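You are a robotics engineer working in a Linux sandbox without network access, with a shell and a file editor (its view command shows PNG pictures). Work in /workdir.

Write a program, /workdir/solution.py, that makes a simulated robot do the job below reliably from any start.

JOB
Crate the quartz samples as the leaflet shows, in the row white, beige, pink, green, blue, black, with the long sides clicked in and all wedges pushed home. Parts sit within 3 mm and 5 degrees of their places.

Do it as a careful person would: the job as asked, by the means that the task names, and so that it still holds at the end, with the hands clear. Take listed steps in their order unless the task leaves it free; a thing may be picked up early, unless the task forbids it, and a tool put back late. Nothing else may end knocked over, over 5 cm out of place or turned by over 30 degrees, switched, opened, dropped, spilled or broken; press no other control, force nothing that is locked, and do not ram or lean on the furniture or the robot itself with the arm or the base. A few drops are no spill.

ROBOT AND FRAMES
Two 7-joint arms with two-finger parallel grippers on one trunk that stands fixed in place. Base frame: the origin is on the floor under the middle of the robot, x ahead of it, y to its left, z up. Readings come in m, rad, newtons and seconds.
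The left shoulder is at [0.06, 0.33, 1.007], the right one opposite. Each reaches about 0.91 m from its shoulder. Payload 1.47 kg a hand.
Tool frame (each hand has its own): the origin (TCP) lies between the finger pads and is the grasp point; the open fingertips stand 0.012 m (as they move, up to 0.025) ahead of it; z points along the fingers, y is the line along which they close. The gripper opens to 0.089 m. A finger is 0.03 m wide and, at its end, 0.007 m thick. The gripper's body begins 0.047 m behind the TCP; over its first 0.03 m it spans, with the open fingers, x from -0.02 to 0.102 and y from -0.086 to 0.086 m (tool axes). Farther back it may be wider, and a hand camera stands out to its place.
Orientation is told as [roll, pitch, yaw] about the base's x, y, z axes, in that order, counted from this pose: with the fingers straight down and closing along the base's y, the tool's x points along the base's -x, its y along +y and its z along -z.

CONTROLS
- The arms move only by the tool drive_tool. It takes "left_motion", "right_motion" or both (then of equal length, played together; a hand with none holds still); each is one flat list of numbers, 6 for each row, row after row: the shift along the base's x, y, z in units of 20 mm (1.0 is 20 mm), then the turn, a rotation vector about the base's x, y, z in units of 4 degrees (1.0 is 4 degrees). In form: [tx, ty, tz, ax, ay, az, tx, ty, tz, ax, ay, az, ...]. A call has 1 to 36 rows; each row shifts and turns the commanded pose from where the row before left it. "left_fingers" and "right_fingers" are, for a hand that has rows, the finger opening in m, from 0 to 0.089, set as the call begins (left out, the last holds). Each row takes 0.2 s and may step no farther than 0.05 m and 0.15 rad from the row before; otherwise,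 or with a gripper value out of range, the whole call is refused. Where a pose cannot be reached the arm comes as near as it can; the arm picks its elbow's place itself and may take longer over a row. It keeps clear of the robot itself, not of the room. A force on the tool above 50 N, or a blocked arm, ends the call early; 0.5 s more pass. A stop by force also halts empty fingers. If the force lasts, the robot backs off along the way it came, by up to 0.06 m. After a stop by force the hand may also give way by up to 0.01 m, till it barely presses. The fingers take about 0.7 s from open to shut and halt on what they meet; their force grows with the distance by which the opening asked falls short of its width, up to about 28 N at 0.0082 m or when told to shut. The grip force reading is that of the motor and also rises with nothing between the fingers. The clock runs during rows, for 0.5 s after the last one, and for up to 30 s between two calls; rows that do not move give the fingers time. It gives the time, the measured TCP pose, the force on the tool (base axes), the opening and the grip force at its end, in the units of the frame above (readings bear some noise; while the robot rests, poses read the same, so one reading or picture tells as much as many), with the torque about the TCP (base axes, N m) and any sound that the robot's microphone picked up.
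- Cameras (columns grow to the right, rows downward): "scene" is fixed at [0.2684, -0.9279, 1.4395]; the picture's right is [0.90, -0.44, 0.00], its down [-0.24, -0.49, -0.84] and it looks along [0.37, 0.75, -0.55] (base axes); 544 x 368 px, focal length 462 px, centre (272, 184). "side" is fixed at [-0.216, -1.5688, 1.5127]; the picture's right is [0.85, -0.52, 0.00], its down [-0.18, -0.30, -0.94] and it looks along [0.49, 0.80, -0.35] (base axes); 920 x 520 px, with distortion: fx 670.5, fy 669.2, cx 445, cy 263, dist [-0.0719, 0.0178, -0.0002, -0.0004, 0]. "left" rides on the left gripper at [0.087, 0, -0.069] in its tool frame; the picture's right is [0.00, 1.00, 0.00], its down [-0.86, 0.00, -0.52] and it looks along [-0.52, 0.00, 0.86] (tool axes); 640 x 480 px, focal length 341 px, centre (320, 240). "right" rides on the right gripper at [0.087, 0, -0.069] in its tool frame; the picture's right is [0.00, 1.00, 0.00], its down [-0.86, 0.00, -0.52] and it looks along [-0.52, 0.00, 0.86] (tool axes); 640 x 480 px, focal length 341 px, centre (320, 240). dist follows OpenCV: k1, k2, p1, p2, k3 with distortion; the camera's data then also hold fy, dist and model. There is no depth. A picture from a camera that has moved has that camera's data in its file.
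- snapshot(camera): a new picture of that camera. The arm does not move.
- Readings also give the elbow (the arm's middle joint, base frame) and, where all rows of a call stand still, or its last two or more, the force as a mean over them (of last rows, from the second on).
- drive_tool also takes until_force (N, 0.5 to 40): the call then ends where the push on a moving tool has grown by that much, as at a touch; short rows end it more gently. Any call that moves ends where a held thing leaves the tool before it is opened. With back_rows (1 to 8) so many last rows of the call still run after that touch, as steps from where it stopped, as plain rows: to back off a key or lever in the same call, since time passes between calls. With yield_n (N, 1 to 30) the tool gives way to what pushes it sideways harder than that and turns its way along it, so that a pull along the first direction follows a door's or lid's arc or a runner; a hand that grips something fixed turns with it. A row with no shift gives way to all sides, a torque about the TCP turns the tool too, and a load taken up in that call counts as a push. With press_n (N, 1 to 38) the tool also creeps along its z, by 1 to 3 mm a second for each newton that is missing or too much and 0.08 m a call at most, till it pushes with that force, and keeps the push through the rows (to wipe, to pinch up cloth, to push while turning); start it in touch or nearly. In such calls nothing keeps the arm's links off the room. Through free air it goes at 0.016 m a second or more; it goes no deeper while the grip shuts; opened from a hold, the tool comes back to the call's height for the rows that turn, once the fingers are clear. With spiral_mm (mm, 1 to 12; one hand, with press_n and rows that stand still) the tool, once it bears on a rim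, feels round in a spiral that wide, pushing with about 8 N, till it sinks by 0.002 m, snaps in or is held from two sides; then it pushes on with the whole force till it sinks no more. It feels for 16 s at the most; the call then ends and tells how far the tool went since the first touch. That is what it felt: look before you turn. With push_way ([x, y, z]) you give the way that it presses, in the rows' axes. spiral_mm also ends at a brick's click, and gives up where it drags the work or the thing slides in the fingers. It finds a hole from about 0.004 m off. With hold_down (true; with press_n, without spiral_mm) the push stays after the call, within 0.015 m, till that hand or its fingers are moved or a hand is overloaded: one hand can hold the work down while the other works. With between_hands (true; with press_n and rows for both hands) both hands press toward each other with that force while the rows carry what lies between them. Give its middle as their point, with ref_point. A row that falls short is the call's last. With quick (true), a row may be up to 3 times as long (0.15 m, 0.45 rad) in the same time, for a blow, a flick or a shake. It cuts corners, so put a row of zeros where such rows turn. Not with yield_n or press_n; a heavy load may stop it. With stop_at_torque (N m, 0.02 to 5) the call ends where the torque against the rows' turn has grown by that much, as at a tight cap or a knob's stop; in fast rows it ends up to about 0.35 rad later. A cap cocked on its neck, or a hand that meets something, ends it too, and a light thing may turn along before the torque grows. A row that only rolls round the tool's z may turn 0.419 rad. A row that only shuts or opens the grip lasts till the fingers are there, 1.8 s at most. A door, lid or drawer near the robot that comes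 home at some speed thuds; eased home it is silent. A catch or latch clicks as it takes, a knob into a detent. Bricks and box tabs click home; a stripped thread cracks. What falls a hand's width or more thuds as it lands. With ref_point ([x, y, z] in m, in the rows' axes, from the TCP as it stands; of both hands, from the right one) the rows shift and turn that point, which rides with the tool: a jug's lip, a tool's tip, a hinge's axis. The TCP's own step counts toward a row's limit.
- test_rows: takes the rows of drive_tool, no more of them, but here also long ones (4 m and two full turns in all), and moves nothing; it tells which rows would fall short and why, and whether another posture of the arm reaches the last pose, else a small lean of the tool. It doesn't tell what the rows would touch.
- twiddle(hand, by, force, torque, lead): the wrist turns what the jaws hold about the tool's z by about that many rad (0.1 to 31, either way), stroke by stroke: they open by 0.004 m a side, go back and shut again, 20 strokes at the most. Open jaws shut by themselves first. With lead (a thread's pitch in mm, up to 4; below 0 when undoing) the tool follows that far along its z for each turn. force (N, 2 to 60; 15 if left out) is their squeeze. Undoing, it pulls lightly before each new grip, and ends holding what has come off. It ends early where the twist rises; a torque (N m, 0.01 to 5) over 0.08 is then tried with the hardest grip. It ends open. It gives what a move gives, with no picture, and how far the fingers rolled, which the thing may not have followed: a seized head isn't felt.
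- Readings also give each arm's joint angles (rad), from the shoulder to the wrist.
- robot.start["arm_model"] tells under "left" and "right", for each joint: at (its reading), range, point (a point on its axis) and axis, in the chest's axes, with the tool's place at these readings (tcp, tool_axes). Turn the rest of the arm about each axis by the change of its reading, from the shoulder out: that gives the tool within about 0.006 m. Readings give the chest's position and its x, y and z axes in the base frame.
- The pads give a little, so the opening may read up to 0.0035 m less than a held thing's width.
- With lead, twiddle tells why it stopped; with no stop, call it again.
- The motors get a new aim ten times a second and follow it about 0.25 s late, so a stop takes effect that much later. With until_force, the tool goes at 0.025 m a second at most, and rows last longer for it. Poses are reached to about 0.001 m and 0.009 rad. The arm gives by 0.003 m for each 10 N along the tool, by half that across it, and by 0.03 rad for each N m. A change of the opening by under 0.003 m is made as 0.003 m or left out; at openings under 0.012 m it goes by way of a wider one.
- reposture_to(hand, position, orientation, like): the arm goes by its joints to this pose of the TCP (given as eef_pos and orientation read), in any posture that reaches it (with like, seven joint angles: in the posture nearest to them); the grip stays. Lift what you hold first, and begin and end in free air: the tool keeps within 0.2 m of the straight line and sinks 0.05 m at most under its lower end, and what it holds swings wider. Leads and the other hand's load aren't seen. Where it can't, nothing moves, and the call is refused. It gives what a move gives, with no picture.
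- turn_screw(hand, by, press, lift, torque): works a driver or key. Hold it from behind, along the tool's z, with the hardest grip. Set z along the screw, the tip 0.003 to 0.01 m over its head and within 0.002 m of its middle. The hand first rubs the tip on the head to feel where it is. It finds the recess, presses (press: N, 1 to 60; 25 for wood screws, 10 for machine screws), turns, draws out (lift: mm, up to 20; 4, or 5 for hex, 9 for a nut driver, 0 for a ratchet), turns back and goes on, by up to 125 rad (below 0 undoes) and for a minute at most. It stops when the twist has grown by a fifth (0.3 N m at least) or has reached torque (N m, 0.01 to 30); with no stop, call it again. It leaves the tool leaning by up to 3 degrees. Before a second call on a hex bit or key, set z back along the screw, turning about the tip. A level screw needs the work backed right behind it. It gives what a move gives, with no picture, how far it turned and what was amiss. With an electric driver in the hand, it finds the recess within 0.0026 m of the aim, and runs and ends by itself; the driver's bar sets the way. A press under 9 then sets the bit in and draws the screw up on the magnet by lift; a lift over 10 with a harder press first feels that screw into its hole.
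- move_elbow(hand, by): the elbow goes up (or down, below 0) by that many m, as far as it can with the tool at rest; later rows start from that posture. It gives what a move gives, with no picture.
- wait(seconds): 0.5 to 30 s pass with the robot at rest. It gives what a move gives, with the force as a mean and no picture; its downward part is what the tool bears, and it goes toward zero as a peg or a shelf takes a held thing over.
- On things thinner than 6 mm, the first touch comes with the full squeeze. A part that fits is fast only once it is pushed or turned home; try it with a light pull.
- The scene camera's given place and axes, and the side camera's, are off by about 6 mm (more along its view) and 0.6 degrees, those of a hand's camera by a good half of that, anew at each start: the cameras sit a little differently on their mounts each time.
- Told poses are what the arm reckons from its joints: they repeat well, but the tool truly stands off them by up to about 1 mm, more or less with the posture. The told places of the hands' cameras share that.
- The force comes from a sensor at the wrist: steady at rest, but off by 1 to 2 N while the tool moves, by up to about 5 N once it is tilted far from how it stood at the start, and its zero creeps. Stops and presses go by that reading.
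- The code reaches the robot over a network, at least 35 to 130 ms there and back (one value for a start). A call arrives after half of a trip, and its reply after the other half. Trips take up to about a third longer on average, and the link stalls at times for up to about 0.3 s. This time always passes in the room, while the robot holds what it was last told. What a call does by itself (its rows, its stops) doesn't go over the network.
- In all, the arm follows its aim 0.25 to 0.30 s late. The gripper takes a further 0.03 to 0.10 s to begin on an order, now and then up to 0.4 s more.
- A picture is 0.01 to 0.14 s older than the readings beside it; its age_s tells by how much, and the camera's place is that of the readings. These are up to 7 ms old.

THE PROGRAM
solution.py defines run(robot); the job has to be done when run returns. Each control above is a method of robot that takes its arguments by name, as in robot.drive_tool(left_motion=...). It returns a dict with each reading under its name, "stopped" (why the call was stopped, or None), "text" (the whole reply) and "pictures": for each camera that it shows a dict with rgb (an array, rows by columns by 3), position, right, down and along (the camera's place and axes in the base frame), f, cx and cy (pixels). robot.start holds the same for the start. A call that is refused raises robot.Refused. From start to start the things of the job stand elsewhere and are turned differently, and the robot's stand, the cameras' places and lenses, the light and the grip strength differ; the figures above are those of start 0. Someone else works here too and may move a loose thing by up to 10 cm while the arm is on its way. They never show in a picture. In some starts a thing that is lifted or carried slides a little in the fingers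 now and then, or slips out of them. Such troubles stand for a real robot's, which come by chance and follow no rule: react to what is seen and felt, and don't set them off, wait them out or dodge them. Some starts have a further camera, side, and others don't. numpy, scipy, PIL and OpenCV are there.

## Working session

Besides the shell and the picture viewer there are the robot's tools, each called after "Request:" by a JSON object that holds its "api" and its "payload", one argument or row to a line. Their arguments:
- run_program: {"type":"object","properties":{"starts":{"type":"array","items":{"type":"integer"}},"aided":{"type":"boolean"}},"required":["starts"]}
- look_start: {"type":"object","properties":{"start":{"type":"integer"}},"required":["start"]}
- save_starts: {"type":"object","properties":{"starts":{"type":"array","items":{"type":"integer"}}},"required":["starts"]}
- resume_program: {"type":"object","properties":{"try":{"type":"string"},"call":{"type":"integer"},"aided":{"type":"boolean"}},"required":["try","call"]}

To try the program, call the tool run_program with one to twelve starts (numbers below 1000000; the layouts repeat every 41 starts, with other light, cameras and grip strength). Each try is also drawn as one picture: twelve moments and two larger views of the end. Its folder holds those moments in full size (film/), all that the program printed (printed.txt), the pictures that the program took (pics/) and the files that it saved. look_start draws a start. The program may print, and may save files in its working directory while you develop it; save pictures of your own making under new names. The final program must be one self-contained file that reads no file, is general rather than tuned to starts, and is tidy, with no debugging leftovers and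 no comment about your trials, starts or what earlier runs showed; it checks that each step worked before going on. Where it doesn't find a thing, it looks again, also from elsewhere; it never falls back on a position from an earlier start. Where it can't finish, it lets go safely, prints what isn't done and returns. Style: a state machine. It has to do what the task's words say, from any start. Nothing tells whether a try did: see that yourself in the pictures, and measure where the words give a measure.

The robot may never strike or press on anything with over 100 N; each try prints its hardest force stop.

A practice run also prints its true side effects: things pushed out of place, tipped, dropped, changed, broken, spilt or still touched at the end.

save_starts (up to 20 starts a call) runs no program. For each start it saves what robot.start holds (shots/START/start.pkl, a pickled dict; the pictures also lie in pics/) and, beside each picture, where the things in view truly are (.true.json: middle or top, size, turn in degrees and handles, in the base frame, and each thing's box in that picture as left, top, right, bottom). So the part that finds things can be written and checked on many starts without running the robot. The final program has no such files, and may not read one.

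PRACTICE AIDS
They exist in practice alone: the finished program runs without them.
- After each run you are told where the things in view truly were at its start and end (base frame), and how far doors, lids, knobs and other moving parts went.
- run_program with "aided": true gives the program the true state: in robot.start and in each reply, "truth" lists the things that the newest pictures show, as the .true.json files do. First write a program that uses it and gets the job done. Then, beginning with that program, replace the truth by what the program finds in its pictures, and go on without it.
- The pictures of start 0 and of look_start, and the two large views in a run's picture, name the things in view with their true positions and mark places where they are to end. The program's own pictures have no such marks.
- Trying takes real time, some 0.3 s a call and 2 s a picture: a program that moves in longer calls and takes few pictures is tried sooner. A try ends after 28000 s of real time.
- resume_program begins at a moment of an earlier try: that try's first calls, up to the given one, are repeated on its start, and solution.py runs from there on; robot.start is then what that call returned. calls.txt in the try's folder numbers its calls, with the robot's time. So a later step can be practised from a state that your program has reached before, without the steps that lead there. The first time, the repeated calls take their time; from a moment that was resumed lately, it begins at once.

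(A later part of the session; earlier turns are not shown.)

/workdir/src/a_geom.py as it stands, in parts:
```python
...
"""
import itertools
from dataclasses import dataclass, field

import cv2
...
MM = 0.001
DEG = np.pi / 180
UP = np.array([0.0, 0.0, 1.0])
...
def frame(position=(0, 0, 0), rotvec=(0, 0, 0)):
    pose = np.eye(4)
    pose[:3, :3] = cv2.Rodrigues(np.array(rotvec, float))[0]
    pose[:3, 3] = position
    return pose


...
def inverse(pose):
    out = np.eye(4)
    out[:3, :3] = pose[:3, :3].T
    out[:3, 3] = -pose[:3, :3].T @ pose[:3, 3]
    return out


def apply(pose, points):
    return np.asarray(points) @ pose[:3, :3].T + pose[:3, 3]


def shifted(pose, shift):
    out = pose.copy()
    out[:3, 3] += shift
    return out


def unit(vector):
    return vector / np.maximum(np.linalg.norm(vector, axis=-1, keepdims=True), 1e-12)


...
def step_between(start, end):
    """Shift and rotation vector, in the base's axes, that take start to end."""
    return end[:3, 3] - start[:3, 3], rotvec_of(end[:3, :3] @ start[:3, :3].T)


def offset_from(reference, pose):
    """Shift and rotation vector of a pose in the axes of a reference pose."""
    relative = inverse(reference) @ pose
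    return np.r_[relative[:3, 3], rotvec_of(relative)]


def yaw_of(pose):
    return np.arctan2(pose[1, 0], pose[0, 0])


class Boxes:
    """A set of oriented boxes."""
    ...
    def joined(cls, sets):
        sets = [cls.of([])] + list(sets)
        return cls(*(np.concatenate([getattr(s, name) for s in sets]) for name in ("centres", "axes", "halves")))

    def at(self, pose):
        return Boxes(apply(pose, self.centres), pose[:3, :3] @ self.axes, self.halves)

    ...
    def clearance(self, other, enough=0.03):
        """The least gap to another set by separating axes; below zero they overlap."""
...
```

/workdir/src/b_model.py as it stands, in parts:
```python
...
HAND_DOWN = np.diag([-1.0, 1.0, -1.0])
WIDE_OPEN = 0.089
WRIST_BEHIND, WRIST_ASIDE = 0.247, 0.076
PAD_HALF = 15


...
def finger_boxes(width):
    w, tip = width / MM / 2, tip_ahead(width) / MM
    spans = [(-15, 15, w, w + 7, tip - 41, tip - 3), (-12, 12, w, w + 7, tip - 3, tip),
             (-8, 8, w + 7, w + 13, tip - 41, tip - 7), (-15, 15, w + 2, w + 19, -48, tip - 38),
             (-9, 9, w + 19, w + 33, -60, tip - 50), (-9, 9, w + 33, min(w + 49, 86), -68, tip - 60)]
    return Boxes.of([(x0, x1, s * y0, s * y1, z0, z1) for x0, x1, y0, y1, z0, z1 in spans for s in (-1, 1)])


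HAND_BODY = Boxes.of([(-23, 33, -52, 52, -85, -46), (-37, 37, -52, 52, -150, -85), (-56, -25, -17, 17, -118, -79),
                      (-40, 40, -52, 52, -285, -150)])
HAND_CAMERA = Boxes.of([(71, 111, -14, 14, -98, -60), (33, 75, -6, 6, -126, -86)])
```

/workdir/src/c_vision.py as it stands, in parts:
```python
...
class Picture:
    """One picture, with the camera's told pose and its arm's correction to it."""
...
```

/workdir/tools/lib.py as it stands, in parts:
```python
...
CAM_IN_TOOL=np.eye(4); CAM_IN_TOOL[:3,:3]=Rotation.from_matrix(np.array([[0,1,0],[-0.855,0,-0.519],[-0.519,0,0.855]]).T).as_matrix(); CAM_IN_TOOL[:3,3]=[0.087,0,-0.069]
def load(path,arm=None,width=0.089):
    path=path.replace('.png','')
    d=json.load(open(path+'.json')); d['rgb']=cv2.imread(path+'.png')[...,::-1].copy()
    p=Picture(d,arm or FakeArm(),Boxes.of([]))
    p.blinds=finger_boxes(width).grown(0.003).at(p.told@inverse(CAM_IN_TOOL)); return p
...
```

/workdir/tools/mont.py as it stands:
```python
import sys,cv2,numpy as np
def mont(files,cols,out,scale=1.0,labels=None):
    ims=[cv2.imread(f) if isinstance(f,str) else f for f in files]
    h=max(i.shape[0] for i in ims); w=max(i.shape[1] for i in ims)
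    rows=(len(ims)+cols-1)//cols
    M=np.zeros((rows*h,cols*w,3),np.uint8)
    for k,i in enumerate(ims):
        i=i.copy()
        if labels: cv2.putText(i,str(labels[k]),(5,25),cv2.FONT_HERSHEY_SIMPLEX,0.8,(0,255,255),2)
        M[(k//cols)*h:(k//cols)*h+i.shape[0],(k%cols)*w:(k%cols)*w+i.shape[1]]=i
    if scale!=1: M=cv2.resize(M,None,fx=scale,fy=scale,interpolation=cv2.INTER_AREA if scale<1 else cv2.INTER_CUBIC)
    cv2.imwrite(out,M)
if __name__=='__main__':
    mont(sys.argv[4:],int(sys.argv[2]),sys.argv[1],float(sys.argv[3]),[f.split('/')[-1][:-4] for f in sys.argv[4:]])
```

View /workdir/start0/pics/000_scene.png

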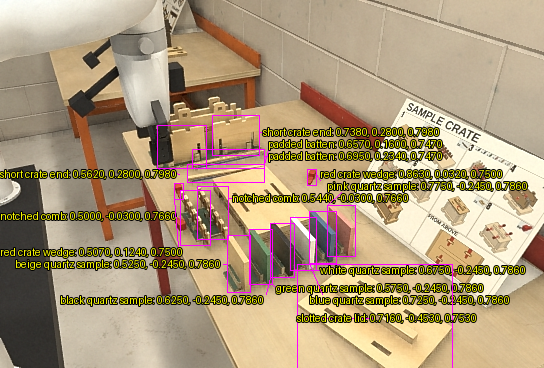

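```bash
cd /workdir; cat tools/truth.py; cat tools/cam.py; ls runs/006_start8/pics | head -50; ls runs/005_start8/pics | wc -l; ls runs/004_start8/pics | wc -l; ls runs/003_start0/pics | wc -l; cat runs/006_start8/printed.txt | tail -30; python3 - <<'E'
import pickle
d=pickle.load(open('/workdir/shots/8/start.pkl','rb'))
print(d.keys()); print(d['arm_model']); print(d['text'])
E
```

```text
import json,glob,numpy as np
def truth(s):
    th={}
    for f in glob.glob(f'/workdir/shots/{s%41}/pics/*.true.json'):
        for t in json.load(open(f))['things']: th[(t['name'],tuple(t['centre']))]=t
    o=np.array(sorted(k[1] for k in th if 'comb' in k[0])[0])
    return np.array([o[0]+0.175,o[1],0.776]),list(th.values())
import json,numpy as np,cv2
class Cam:
        path=path.replace('.png','').replace('.json','')
        d=json.load(open(path+'.json')); s.d=d
        s.p=np.array(d['position']); s.R=np.array([d['right'],d['down'],d['along']]); s.f=d['f']; s.c=np.array([d['cx'],d['cy']])
        s.im=cv2.imread(path+'.png')
    def ray(s,u,v):
        r=np.array([(u-s.c[0])/s.f,(v-s.c[1])/s.f,1])@s.R; return r/np.linalg.norm(r)
    def onz(s,u,v,z):
        r=s.ray(u,v); return s.p+r*(z-s.p[2])/r[2]
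    def on(s,u,v,ax,val):
        r=s.ray(u,v); return s.p+r*(val-s.p[ax])/r[ax]
    def proj(s,P):
        q=(np.asarray(P)-s.p)@s.R.T; return q[...,:2]/q[...,2:]*s.f+s.c
    def rect(s,o,ex,ey,w,h,res):
        U,V=np.meshgrid(np.arange(int(w/res))*res,np.arange(int(h/res))*res)
        P=np.array(o)+U[...,None]*np.array(ex)+V[...,None]*np.array(ey)
        q=s.proj(P).astype(np.float32)-0.5
        return cv2.remap(s.im,q[...,0],q[...,1],cv2.INTER_CUBIC)
def tri(obs):
    A=np.zeros((3,3));b=np.zeros(3)
    for c,u,v in obs:
        r=c.ray(u,v); M=np.eye(3)-np.outer(r,r); A+=M; b+=M@c.p
    return np.linalg.solve(A,b)
from scipy.spatial.transform import Rotation as Rot
def fixed(c,cal):
    c.p=c.p+cal[:3]@c.R; c.R=Rot.from_rotvec(cal[3:]).as_matrix().T@c.R; return c
def grid(c,o,ex,ey,ur,vr,res=0.0002,step=10):
    """rectified picture with mm grid; u right, v up"""
    o=np.array(o,float);ex=np.array(ex,float);ey=np.array(ey,float)
    im=c.rect(o+ex*ur[0]/1000+ey*vr[1]/1000,ex,-ey,(ur[1]-ur[0])/1000,(vr[1]-vr[0])/1000,res).copy()
    ov=im.copy(); k=0.001/res
    for u in range(int(np.ceil(ur[0]/step))*step,int(ur[1]),step):
        X=int(round((u-ur[0])*k)); cv2.line(ov,(X,0),(X,im.shape[0]),(255,255,0),1); cv2.putText(im,str(u),(X+2,12),0,0.4,(0,0,0),3);cv2.putText(im,str(u),(X+2,12),0,0.4,(255,255,255),1)
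    for v in range(int(np.ceil(vr[0]/step))*step,int(vr[1]),step):
        Y=int(round((vr[1]-v)*k)); cv2.line(ov,(0,Y),(im.shape[1],Y),(255,255,0),1); cv2.putText(im,str(v),(2,Y-2),0,0.4,(0,0,0),3);cv2.putText(im,str(v),(2,Y-2),0,0.4,(255,255,255),1)
    return cv2.addWeighted(im,0.7,ov,0.3,0)
000_left.json
000_left.png
000_right.json
000_right.png
000_scene.json
000_scene.png
000_side.json
000_side.png
010_right.json
010_right.png
011_left.json
011_left.png
013_right.json
013_right.png
014_left.json
014_left.png
017_right.json
017_right.png
018_left.json
018_left.png
020_right.json
020_right.png
021_left.json
021_left.png
023_right.json
023_right.png
024_left.json
024_left.png
026_right.json
026_right.png
027_left.json
027_left.png
031_right.json
031_right.png
033_right.json
033_right.png
036_right.json
036_right.png
039_right.json
039_right.png
042_right.json
042_right.png
044_right.json
044_right.png
046_right.json
046_right.png
048_right.json
048_right.png
050_right.json
050_right.png
66
28
14
left go [0.45 0.12 1.02] -> [0.4497 0.1202 1.0192] rpy [0.0, -0.002, -1.574] F [-0.1, -0.1, 0.0] w 0.0 stop None t 36.1
left go [0.45 0.02 1.08] -> [0.4503 0.0203 1.0788] rpy [0.0, 0.0, -1.574] F [-0.1, -0.2, 0.1] w 0.0 stop None t 37.5
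fing 0.012 0.012 0.1 38.6
fing 0.02 0.02 0.1 39.8
fing 0.03 0.0299 0.1 41.0
fing 0.05 0.0499 0.0 42.1
left go [0.45 0.12 1.02] -> [0.4501 0.1212 1.0197] rpy [0.004, 0.004, 3.138] F [0.1, -0.1, 0.4] w 0.0499 stop None t 45.5
left go [0.55 0.12 0.92] -> [0.5507 0.1202 0.9201] rpy [0.003, -0.002, 1.566] F [0.0, 0.0, 0.3] w 0.0499 stop None t 48.7
left go [0.55 0.12 0.92] -> [0.5502 0.1205 0.9195] rpy [0.003, -0.002, 1.567] F [-0.1, -0.2, 0.0] w 0.0499 stop None t 49.6
left go [0.5503 0.12   0.92  ] -> [0.5503 0.1205 0.9196] rpy [0.003, -0.002, 1.567] F [-0.2, -0.3, -0.2] w 0.0499 stop None t 50.4
left go [0.5506 0.12   0.92  ] -> [0.5512 0.1201 0.9194] rpy [0.003, -0.002, 1.567] F [-0.2, -0.1, 0.0] w 0.0499 stop None t 51.3
left go [0.5509 0.12   0.92  ] -> [0.5512 0.12   0.9195] rpy [0.003, -0.002, 1.567] F [-0.1, -0.1, 0.2] w 0.0499 stop None t 52.1
left go [0.5512 0.12   0.92  ] -> [0.5512 0.12   0.9195] rpy [0.003, -0.002, 1.567] F [-0.2, -0.1, 0.0] w 0.0499 stop None t 53.0
left go [0.5515 0.12   0.92  ] -> [0.5523 0.1211 0.9193] rpy [0.003, -0.002, 1.567] F [-0.1, 0.0, 0.1] w 0.0499 stop None t 53.8
left go [0.5518 0.12   0.92  ] -> [0.5523 0.121  0.9193] rpy [0.003, -0.002, 1.567] F [-0.1, -0.1, -0.2] w 0.0499 stop None t 54.7
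left go [0.5513 0.12   0.92  ] -> [0.5523 0.121  0.9193] rpy [0.003, -0.002, 1.567] F [-0.2, -0.2, -0.1] w 0.0499 stop None t 55.5
left go [0.5508 0.12   0.92  ] -> [0.5514 0.1213 0.9194] rpy [0.003, -0.002, 1.567] F [-0.1, -0.3, -0.2] w 0.0499 stop None t 56.4
left go [0.5503 0.12   0.92  ] -> [0.5502 0.1203 0.9195] rpy [0.003, -0.002, 1.567] F [0.0, -0.2, 0.0] w 0.0499 stop None t 57.2
left go [0.5498 0.12   0.92  ] -> [0.5502 0.1205 0.9195] rpy [0.003, -0.002, 1.567] F [-0.1, -0.1, 0.0] w 0.0499 stop None t 58.1
left go [0.5498 0.1205 0.92  ] -> [0.5504 0.1216 0.9195] rpy [0.003, -0.002, 1.567] F [0.2, -0.1, 0.1] w 0.0499 stop None t 58.9
left go [0.5498 0.121  0.92  ] -> [0.5504 0.1214 0.9196] rpy [0.003, -0.002, 1.567] F [-0.1, 0.0, -0.2] w 0.0499 stop None t 59.8
left go [0.5498 0.1215 0.92  ] -> [0.5506 0.1225 0.9194] rpy [0.003, -0.002, 1.567] F [0.0, -0.2, 0.1] w 0.0499 stop None t 60.6
left go [0.5498 0.122  0.92  ] -> [0.5505 0.1224 0.9195] rpy [0.003, -0.002, 1.567] F [-0.1, -0.3, -0.1] w 0.0499 stop None t 61.5
left go [0.5498 0.121  0.92  ] -> [0.5503 0.1212 0.9194] rpy [0.003, -0.002, 1.567] F [0.2, -0.1, 0.0] w 0.0499 stop None t 62.3
left go [0.5498 0.12   0.92  ] -> [0.5502 0.1202 0.9194] rpy [0.003, -0.002, 1.567] F [0.0, 0.0, 0.0] w 0.0499 stop None t 63.2
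left go [0.5498 0.12   0.915 ] -> [0.5501 0.12   0.9151] rpy [0.003, -0.002, 1.567] F [0.2, -0.3, 0.1] w 0.0499 stop None t 64.0
left go [0.5498 0.12   0.91  ] -> [0.5499 0.1202 0.9096] rpy [0.003, -0.002, 1.567] F [0.0, -0.1, 0.2] w 0.0499 stop None t 64.9
left go [0.5498 0.12   0.91  ] -> [0.55   0.1202 0.9098] rpy [0.003, -0.002, 1.567] F [0.1, -0.2, 0.3] w 0.0499 stop None t 65.7
left go [0.5498 0.12   0.91  ] -> [0.5499 0.1202 0.9098] rpy [0.003, -0.002, 1.567] F [0.0, -0.2, 0.1] w 0.0499 stop None t 66.6
left hand would fall short: row 1 (row 1: the arm is stretched; short by 0.014 m and 0.0 rad; no clear posture reaches the last pose from here; it does with the tool turned by [0.0, -0.262, 0.0] rad about the base axes) dict_keys(['stopped', 'text', 'left hand would fall short', 'pictures'])
dict_keys(['stopped', 'text', 'clock', 'left_eef_pos', 'left_orientation', 'left_force', 'left_torque', 'left_grip_width', 'left_grasp_force', 'left_joint angles', 'left_elbow', 'right_eef_pos', 'right_orientation', 'right_force', 'right_torque', 'right_grip_width', 'right_grasp_force', 'right_joint angles', 'right_elbow', 'chest position', 'chest axes', 'pictures', 'arm_model'])
{'left': {'at': [0.70599, -0.13282, -0.207, 2.09492, -0.0295, 1.1774, -2.62969], 'range': [[-3.05433, 3.05433], [-2.02458, 2.05949], [-3.05433, 3.05433], [-0.05236, 3.15905], [-3.05433, 3.05433], [-1.65806, 3.10669], [-3.05433, 3.05433]], 'point': [[0.06, 0.33, 0.0], [0.06, 0.33, 0.0], [0.0305, 0.3552, 0.2904], [0.0762, 0.3303, 0.2972], [0.379, 0.1628, 0.2373], [0.379, 0.1628, 0.2373], [0.4452, 0.1256, 0.1402]], 'axis': [[0.0, 0.0, -1.0], [0.6488, 0.761, 0.0], [0.1007, -0.0859, -0.9912], [0.4799, 0.8769, -0.0272], [-0.8049, 0.4525, 0.3839], [0.49, 0.8717, 0.0], [0.0005, -0.0003, 1.0]], 'slides': [False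, False, False, False, False, False, False], 'tcp': [0.4451, 0.1256, -0.0096], 'tool_axes': [[-1.0, 0.0002, 0.0005], [0.0002, 1.0, 0.0003], [-0.0005, 0.0003, -1.0]]}, 'right': {'at': [1.39103, -0.56409, -0.85067, 2.21535, -0.42586, 1.34321, -2.41554], 'range': [[-3.05433, 3.05433], [-2.02458, 2.05949], [-3.05433, 3.05433], [-0.05236, 3.15905], [-3.05433, 3.05433], [-1.65806, 3.10669], [-3.05433, 3.05433]], 'point': [[0.06, -0.33, 0.0], [0.06, -0.33, 0.0], [0.032, -0.4841, 0.2476], [0.0761, -0.4624, 0.2661], [0.3587, -0.2541, 0.2575], [0.3587, -0.2541, 0.2575], [0.4155, -0.2037, 0.1605]], 'axis': [[0.0, 0.0, 1.0], [-0.9839, 0.1788, 0.0], [-0.0956, -0.526, 0.8451], [-0.5353, 0.743, 0.4019], [0.7283, 0.6469, -0.226], [-0.6642, 0.7475, -0.0006], [0.0001, -0.0006, -1.0]], 'slides': [False, False, False, False, False, False, False], 'tcp': [0.4155, -0.2038, 0.0107], 'tool_axes': [[-1.0, -0.0003, -0.0001], [-0.0003, 1.0, -0.0006], [0.0001, -0.0006, -1.0]]}}
clock: 0.0
left_eef_pos: [0.4452, 0.1257, 0.9974]
left_orientation: [0.0, 0.0, 0.0]
left_force: [0.0, 0.0, 0.0]
left_torque: [0.0, 0.0, 0.0]
left_grip_width: 0.0888
left_grasp_force: 0.1
left_joint angles: [0.705, -0.133, -0.208, 2.094, -0.03, 1.178, -2.63]
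left_elbow: [0.0759, 0.33, 1.304]
right_eef_pos: [0.4157, -0.2035, 1.0176]
right_orientation: [0.0, 0.0, 0.0]
right_force: [0.0, 0.0, 0.0]
right_torque: [0.0, 0.0, 0.0]
right_grip_width: 0.0888
right_grasp_force: 0.0
right_joint angles: [1.391, -0.564, -0.85, 2.215, -0.426, 1.344, -2.416]
right_elbow: [0.0761, -0.4621, 1.2732]
chest position: [-0.0001, -0.0, 1.0069]
chest axes: [[1.0, 0.0004, 0.0], [-0.0004, 1.0, 0.0], [0.0, 0.0, 1.0]]
```

```bash
cd /workdir; ls runs/004_start8/pics/*.png runs/005_start8/pics/*.png | tr '\n' ' '; python3 tools/mont.py view/m.png 4 0.75 $(ls runs/004_start8/pics/*_{left,right}.png | tail -12); python3 tools/mont.py view/m2.png 5 0.6 $(ls runs/005_start8/pics/*_{left,right}.png | tail -25)
```

```text
runs/004_start8/pics/000_left.png runs/004_start8/pics/000_right.png runs/004_start8/pics/000_scene.png runs/004_start8/pics/000_side.png runs/004_start8/pics/005_right.png runs/004_start8/pics/007_right.png runs/004_start8/pics/009_right.png runs/004_start8/pics/012_right.png runs/004_start8/pics/014_right.png runs/004_start8/pics/016_right.png runs/004_start8/pics/019_right.png runs/004_start8/pics/021_right.png runs/004_start8/pics/023_right.png runs/004_start8/pics/026_right.png runs/005_start8/pics/000_left.png runs/005_start8/pics/000_right.png runs/005_start8/pics/000_scene.png runs/005_start8/pics/000_side.png runs/005_start8/pics/003_left.png runs/005_start8/pics/006_left.png runs/005_start8/pics/008_left.png runs/005_start8/pics/010_left.png runs/005_start8/pics/013_left.png runs/005_start8/pics/015_left.png runs/005_start8/pics/017_left.png runs/005_start8/pics/020_left.png runs/005_start8/pics/022_left.png runs/005_start8/pics/024_left.png runs/005_start8/pics/027_left.png runs/005_start8/pics/029_left.png runs/005_start8/pics/031_left.png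 runs/005_start8/pics/034_left.png runs/005_start8/pics/036_left.png runs/005_start8/pics/038_left.png runs/005_start8/pics/040_left.png runs/005_start8/pics/043_left.png runs/005_start8/pics/046_left.png runs/005_start8/pics/048_left.png runs/005_start8/pics/051_left.png runs/005_start8/pics/053_left.png runs/005_start8/pics/055_left.png runs/005_start8/pics/058_right.png runs/005_start8/pics/060_right.png runs/005_start8/pics/063_right.png runs/005_start8/pics/065_right.png runs/005_start8/pics/068_right.png runs/005_start8/pics/070_right.png 
```

View /workdir/view/m.png

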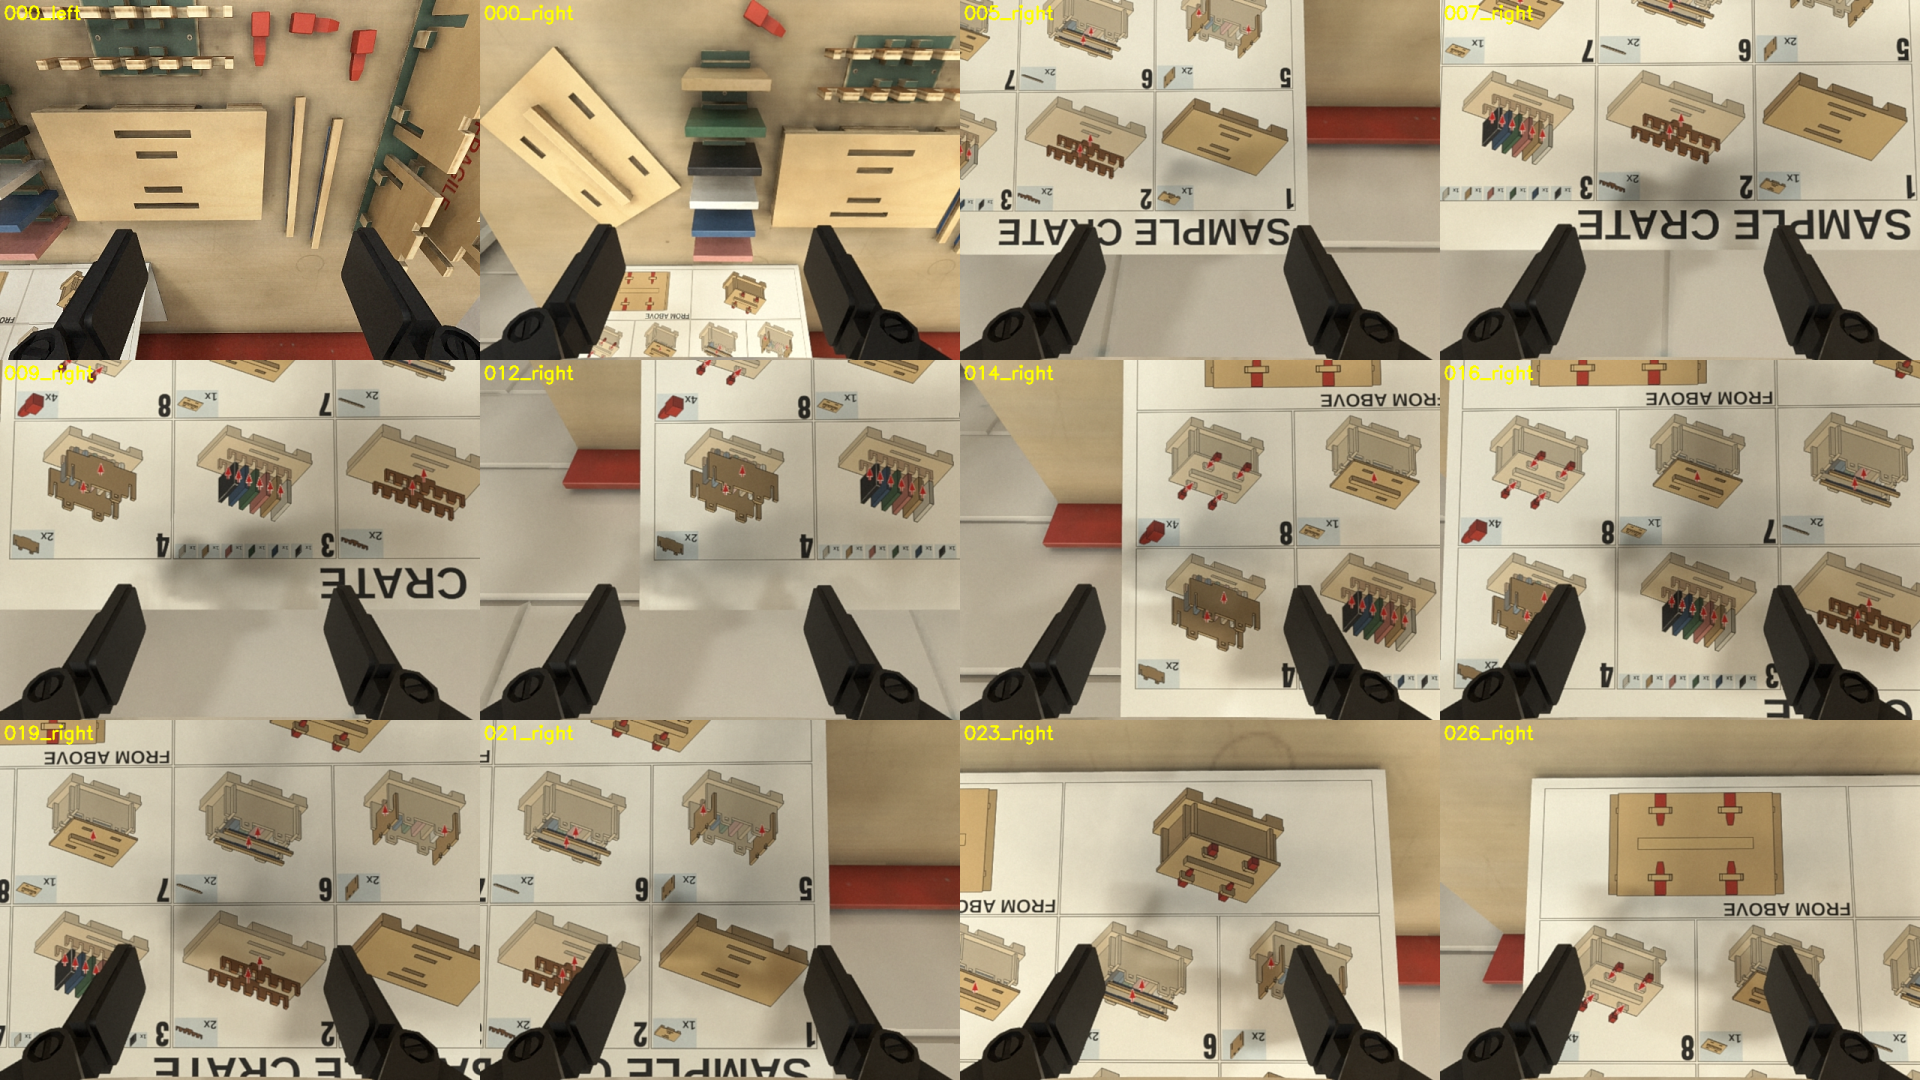

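View /workdir/view/m2.png

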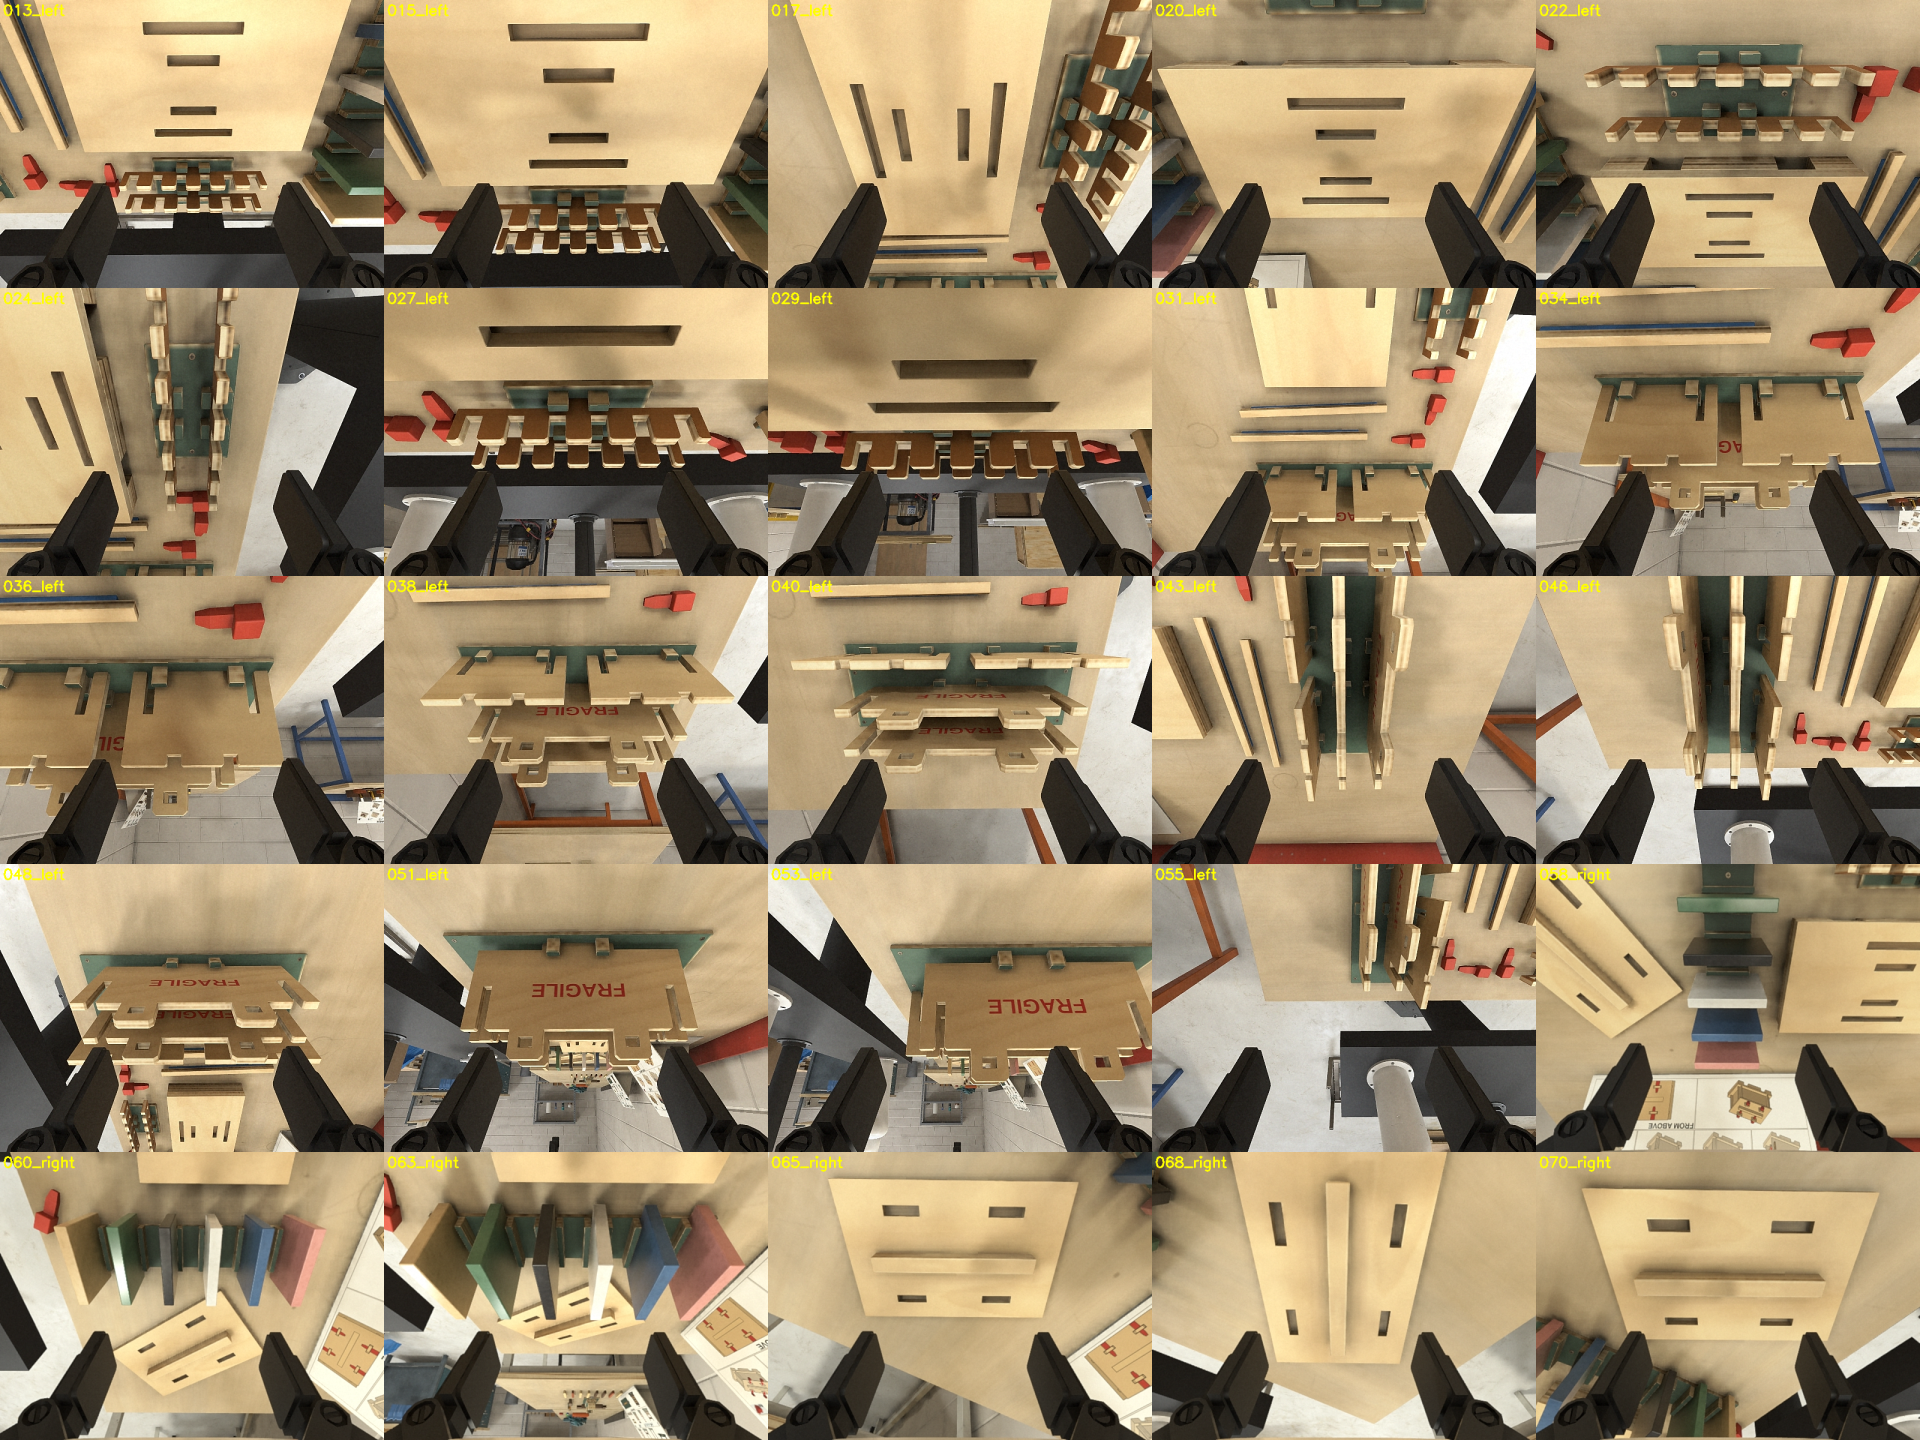

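```bash
cd /workdir; cat > src/d_arm.py <<'E'
# --------------------------------------------------------------------------
# An arm
# --------------------------------------------------------------------------

class Arm:
    """Moves one arm and keeps its latest readings."""

    def __init__(self, robot, name):
        self.robot, self.name = robot, name
        self.side = 1 if name == "left" else -1
        chest = np.array(robot.start["chest axes"]).T
        self.shoulder = robot.start["chest position"] + chest @ robot.start["arm_model"][name]["point"][0]
        self.mount = np.eye(4)
        self.held, self.grasp = None, None
        self.read(robot.start)

    def read(self, reply):
        self.pose = frame(reply[f"{self.name}_eef_pos"])
        self.pose[:3, :3] = Rotation.from_euler("xyz", reply[f"{self.name}_orientation"]).as_matrix() @ HAND_DOWN
        self.width = reply[f"{self.name}_grip_width"]
        self.force = np.array(reply[f"{self.name}_force"])
        self.torque = np.array(reply[f"{self.name}_torque"])
        self.stopped, self.text = reply["stopped"], reply["text"]

    def play(self, rows, fingers=None, **options):
        """Run rows of shifts and turns; tell whether they ran to their end."""
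        rows = np.array(rows) / np.repeat([0.02, 4 * DEG], 3)
        if fingers is not None:
            options[f"{self.name}_fingers"] = float(np.clip(fingers, 0, WIDE_OPEN))
        for first in range(0, len(rows), 36):
            motion = {f"{self.name}_motion": rows[first:first + 36].ravel().tolist()}
            self.read(self.robot.drive_tool(**motion, **options))
            if self.stopped:
                return False
        return True

    def follow(self, poses, pace=0.04, rest=0, **options):
        """Go through poses in straight steps."""
        rows = []
        for start, end in itertools.pairwise([self.pose, *poses]):
            shift, turn = step_between(start, end)
            count = int(max(np.linalg.norm(shift), 0.29 * np.linalg.norm(turn)) / pace) + 1
            rows += [np.r_[shift, turn] / count] * count
        return self.play(rows + [np.zeros(6)] * rest, **options)

    def rest(self, rows=2, **options):
        return self.play(np.zeros((rows, 6)), **options)

    def settle(self, goal, point=(0, 0, 0), within=0.4 * MM, tries=4):
        """Nudge the tool till a point that rides with it stands where the goal has it."""
        for _ in range(tries):
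            miss = apply(goal, point) - apply(self.pose, point)
            turn = step_between(self.pose, goal)[1]
            askew = np.linalg.norm(turn) > 0.006
            if np.linalg.norm(miss) < within and not askew:
                return
            self.follow([goal if askew else shifted(self.pose, miss)], pace=0.01, rest=1)

    def is_at(self, goal, within=4 * MM):
        shift, turn = step_between(self.pose, goal)
        return np.linalg.norm(shift) < within and np.linalg.norm(turn) < 10 * within

    def stretch(self, pose):
        """Distance from the shoulder to the wrist that a tool pose asks for."""
        axis = pose[:3, 2]
        way = pose[:3, 3] - WRIST_BEHIND * axis - self.shoulder
        along = way @ axis
        return math.hypot(math.sqrt(max(way @ way - along ** 2, 0)) - WRIST_ASIDE, along)

    def bearing(self, pose):
        way = pose[:3, 3] - WRIST_BEHIND * pose[:3, 2] - self.shoulder
        return math.atan2(way[1], way[0])

    def coordinates(self, pose):
        """Position, lean and heading; the heading is unwrapped as the last joint turns."""
        x, y, z = pose[:3, 2]
        lean = np.array([y, -x, 0]) * math.atan2(math.hypot(x, y), -z) / max(math.hypot(x, y), 1e-9)
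        heading = yaw_of(frame(rotvec=-lean)[:3, :3] @ pose[:3, :3] @ HAND_DOWN)
        bearing = self.bearing(pose)
        return np.r_[pose[:3, 3], lean[:2], bearing + (heading - bearing) % (2 * np.pi)]

    def roll(self, pose):
        """Turn of the last joint from the middle of its range."""
        return self.coordinates(pose)[5] - self.bearing(pose) - np.pi

    def reaches(self, pose, stretch=FULL_STRETCH):
        return (0.27 < self.stretch(pose) < stretch and pose[0, 3] > 0.24 and self.side * pose[1, 3] > -0.3
                and abs(self.roll(pose)) < FULL_ROLL)

    def limbs(self, pose):
        """Boxes for the wrist and the forearm at a tool pose."""
        wrist = pose[:3, 3] - WRIST_BEHIND * pose[:3, 2]
        back = unit(self.shoulder + 0.1 * UP - wrist)
        aside = unit(np.array([-back[1], back[0], 0]))
        axes = np.array([back, aside, np.cross(back, aside)]).T
        return Boxes(np.array([wrist + 0.03 * back, wrist + 0.2 * back]), np.array([axes, axes]),
                     np.array([(0.08, 0.09, 0.055), (0.12, 0.06, 0.05)]))

    def boxes(self, pose=None, hand=None):
        pose = self.pose if pose is None else pose
        hand = hand_boxes(self.width) if hand is None else hand
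        return Boxes.joined([hand.at(pose), self.limbs(pose)])


def tool_pose(coordinates):
    pose = frame(coordinates[:3], (coordinates[3], coordinates[4], 0)) @ frame(rotvec=(0, 0, coordinates[5]))
    pose[:3, :3] = pose[:3, :3] @ HAND_DOWN
    return pose


# --------------------------------------------------------------------------
# Routes
# --------------------------------------------------------------------------

class Router:
    """Finds a way between two tool poses that is in reach and clear of things."""
    SCALE = np.array([1, 1, 1, 0.25, 0.25, 0.15])
    MARGIN = 0.014

    def __init__(self, arm, hand, obstacles, start, goal):
        self.arm, self.hand, self.obstacles = arm, hand, obstacles
        self.ends = [arm.coordinates(start), arm.coordinates(goal)]
        self.end_gaps = [self.gap(start), self.gap(goal)]
        self.stretch = max(FULL_STRETCH, arm.stretch(start), arm.stretch(goal)) + 0.5 * MM
        self.roll = max(FULL_ROLL, abs(arm.roll(start)), abs(arm.roll(goal))) + 3 * DEG
        self.random = np.random.default_rng(0)

    def gap(self, pose):
        return self.arm.boxes(pose, self.hand).clearance(self.obstacles, 0.04)

    def distance(self, a, b):
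        return np.linalg.norm((a - b) * self.SCALE, axis=-1)

    def room(self, point):
        """Clearance beyond what is asked for here; less is asked close to either end."""
        pose = tool_pose(point)
        if (not 0.25 < self.arm.stretch(pose) < self.stretch or point[0] < 0.22
                or abs(point[5] - self.arm.bearing(pose) - np.pi) > self.roll):
            return -1
        asked = min(gap - 0.5 * MM + 0.2 * max(self.distance(point, end) - 0.025, 0)
                    for gap, end in zip(self.end_gaps, self.ends))
        return self.gap(pose) - min(asked, self.MARGIN)

    def advance(self, a, b):
        """The share of the straight way from a to b that is free."""
        length, done, ahead = max(self.distance(a, b), 1e-9), 0.0, 0.0
        while done < 1:
            room = self.room(a + ahead * (b - a))
            if room < 0:
                break
            done, ahead = ahead, min(1.0, ahead + max(0.8 * room, 0.005) / length)
        return done

    def is_free(self, way):
        return all(self.advance(a, b) == 1 for a, b in itertools.pairwise(way))

    def over_the_top(self):
        start, goal = self.ends
        for height in max(start[2], goal[2]) + np.array([0, 0.025, 0.05, 0.08, 0.11, 0.15]):
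            way = [start, np.r_[start[:2], height, start[3:]], np.r_[goal[:2], height, goal[3:]], goal]
            if self.is_free(way):
                return way
        return None

    def grow_trees(self, rounds):
        """Two random trees, one from each end, that grow till they meet."""
        trees = [[(end, None)] for end in self.ends]

        def extend(tree, target):
            nearest = int(self.distance(np.array([point for point, _ in tree]), target).argmin())
            origin = tree[nearest][0]
            share = self.advance(origin, target)
            if share < 1 and share * self.distance(origin, target) < 0.01:
                return 0
            tree.append((origin + (share if share == 1 else 0.85 * share) * (target - origin), nearest))
            return share

        def branch(tree, index=-1):
            point, parent = tree[index]
            return [point] + ([] if parent is None else branch(tree, parent))

        for turn in range(rounds):
            own, other = trees[turn % 2], trees[1 - turn % 2]
            target = own[self.random.integers(len(own))][0] + self.random.uniform(0.2, 1) * (
                self.random.normal((-0.02, 0, 0.07, 0, -0.1, 0), (0.07, 0.09, 0.05, 0.15, 0.15, 0.2)))
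            if np.hypot(*target[3:5]) < 65 * DEG and extend(own, target) and extend(other, own[-1][0]) == 1:
                return branch(trees[0])[::-1] + branch(trees[1])[1:]
        return None

    def shortened(self, way):
        short, index = [way[0]], 0
        while index < len(way) - 1:
            index = next(k for k in range(len(way) - 1, index, -1) if k == index + 1 or self.is_free([way[index], way[k]]))
            short.append(way[index])
        return short

    def find(self, rounds=400):
        """Tool poses 0.2 s apart, slower near things and at corners; None if there is no way."""
        way = self.ends if self.is_free(self.ends) else self.over_the_top() or self.grow_trees(rounds)
        if way is None:
            return None
        poses = []
        for a, b in itertools.pairwise(self.shortened(way)):
            length = max(np.linalg.norm((b - a)[:3]), 0.29 * (np.linalg.norm((b - a)[3:5]) + abs((b - a)[5])), 1e-9)
            done, pace = 0.0, 0.004
            while done < length:
                gap = self.gap(tool_pose(a + done / length * (b - a)))
                pace = min(np.clip(1.3 * gap, 0.01, 0.038), pace + 0.012, 0.012 + 0.5 * (length - done))
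                done = min(length, done + pace)
                poses.append(tool_pose(a + done / length * (b - a)))
            poses.append(poses[-1])
        return poses

E
python3 - <<'E'
import re
s=open('/workdir/src/a_geom.py').read()
s=s.replace("import itertools\n","import itertools\nimport math\n")
open('/workdir/src/a_geom.py','w').write(s)
s=open('/workdir/src/b_model.py').read()
s=s.replace("PAD_HALF = 15\n","FULL_STRETCH, FULL_ROLL = 0.636, 152 * DEG\nCAMERA_IN_TOOL = frame((0.087, 0, -0.069), (0, -31.25 * DEG, 0)) @ frame(rotvec=(0, 0, np.pi / 2))\n")
s=s.rstrip()+'''


def hand_boxes(width):
    return Boxes.joined([finger_boxes(width), HAND_BODY, HAND_CAMERA])


'''
open('/workdir/src/b_model.py','w').write(s)
E
cat > /tmp/t.py <<'E'
exec(open('/workdir/tools/lib.py').read())
print(CAMERA_IN_TOOL); print(CAM_IN_TOOL)
d=pickle.load(open('/workdir/shots/8/start.pkl','rb'))
class R: start=d
for n in('left','right'):
    a=Arm(R,n); print(a.shoulder,a.coordinates(a.pose),a.roll(a.pose)/DEG,a.stretch(a.pose)); print(tool_pose(a.coordinates(a.pose))-a.pose)
    p=Picture(d['pictures'][n],a,None); print(offset_from(CAMERA_IN_TOOL,inverse(a.pose)@p.told))
    q=a.pose@frame(rotvec=(0.3,0.5,1)); print(abs(tool_pose(a.coordinates(q))-q).max())
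print(open('/workdir/shots/8/pics/000_left.json').read())
E
python3 /tmp/t.py
```

```text
[[ 0.     -0.8549 -0.5188  0.087 ]
 [ 1.      0.      0.      0.    ]
 [ 0.     -0.5188  0.8549 -0.069 ]
 [ 0.      0.      0.      1.    ]]
[[ 0.     -0.8548 -0.5189  0.087 ]
 [ 1.      0.      0.      0.    ]
 [ 0.     -0.5189  0.8548 -0.069 ]
 [ 0.      0.      0.      1.    ]]
[0.0598 0.33   1.0069] [ 0.4452  0.1257  0.9974  0.     -0.      0.    ] -152.07118347116486 0.43148552312487093
[[0. 0. 0. 0.]
 [0. 0. 0. 0.]
 [0. 0. 0. 0.]
 [0. 0. 0. 0.]]
[-0.0011  0.0004 -0.0005  0.0032 -0.0007  0.0003]
2.220446049250313e-16
[ 0.06   -0.33    1.0069] [ 0.4157 -0.2035  1.0176  0.     -0.      6.2832] 160.4245478473141 0.3966147722665561
[[0. 0. 0. 0.]
 [0. 0. 0. 0.]
 [0. 0. 0. 0.]
 [0. 0. 0. 0.]]
[-0.0007  0.0007 -0.0002  0.0028 -0.001  -0.0004]
2.220446049250313e-16
{"position": [0.3583, 0.1246, 1.067], "right": [0.0006, 1.0, -0.0005], "down": [0.8566, -0.0003, 0.5161], "along": [0.5161, -0.0007, -0.8566], "f": 340.6, "cx": 320.0, "cy": 240.0, "age_s": 0.038}
```

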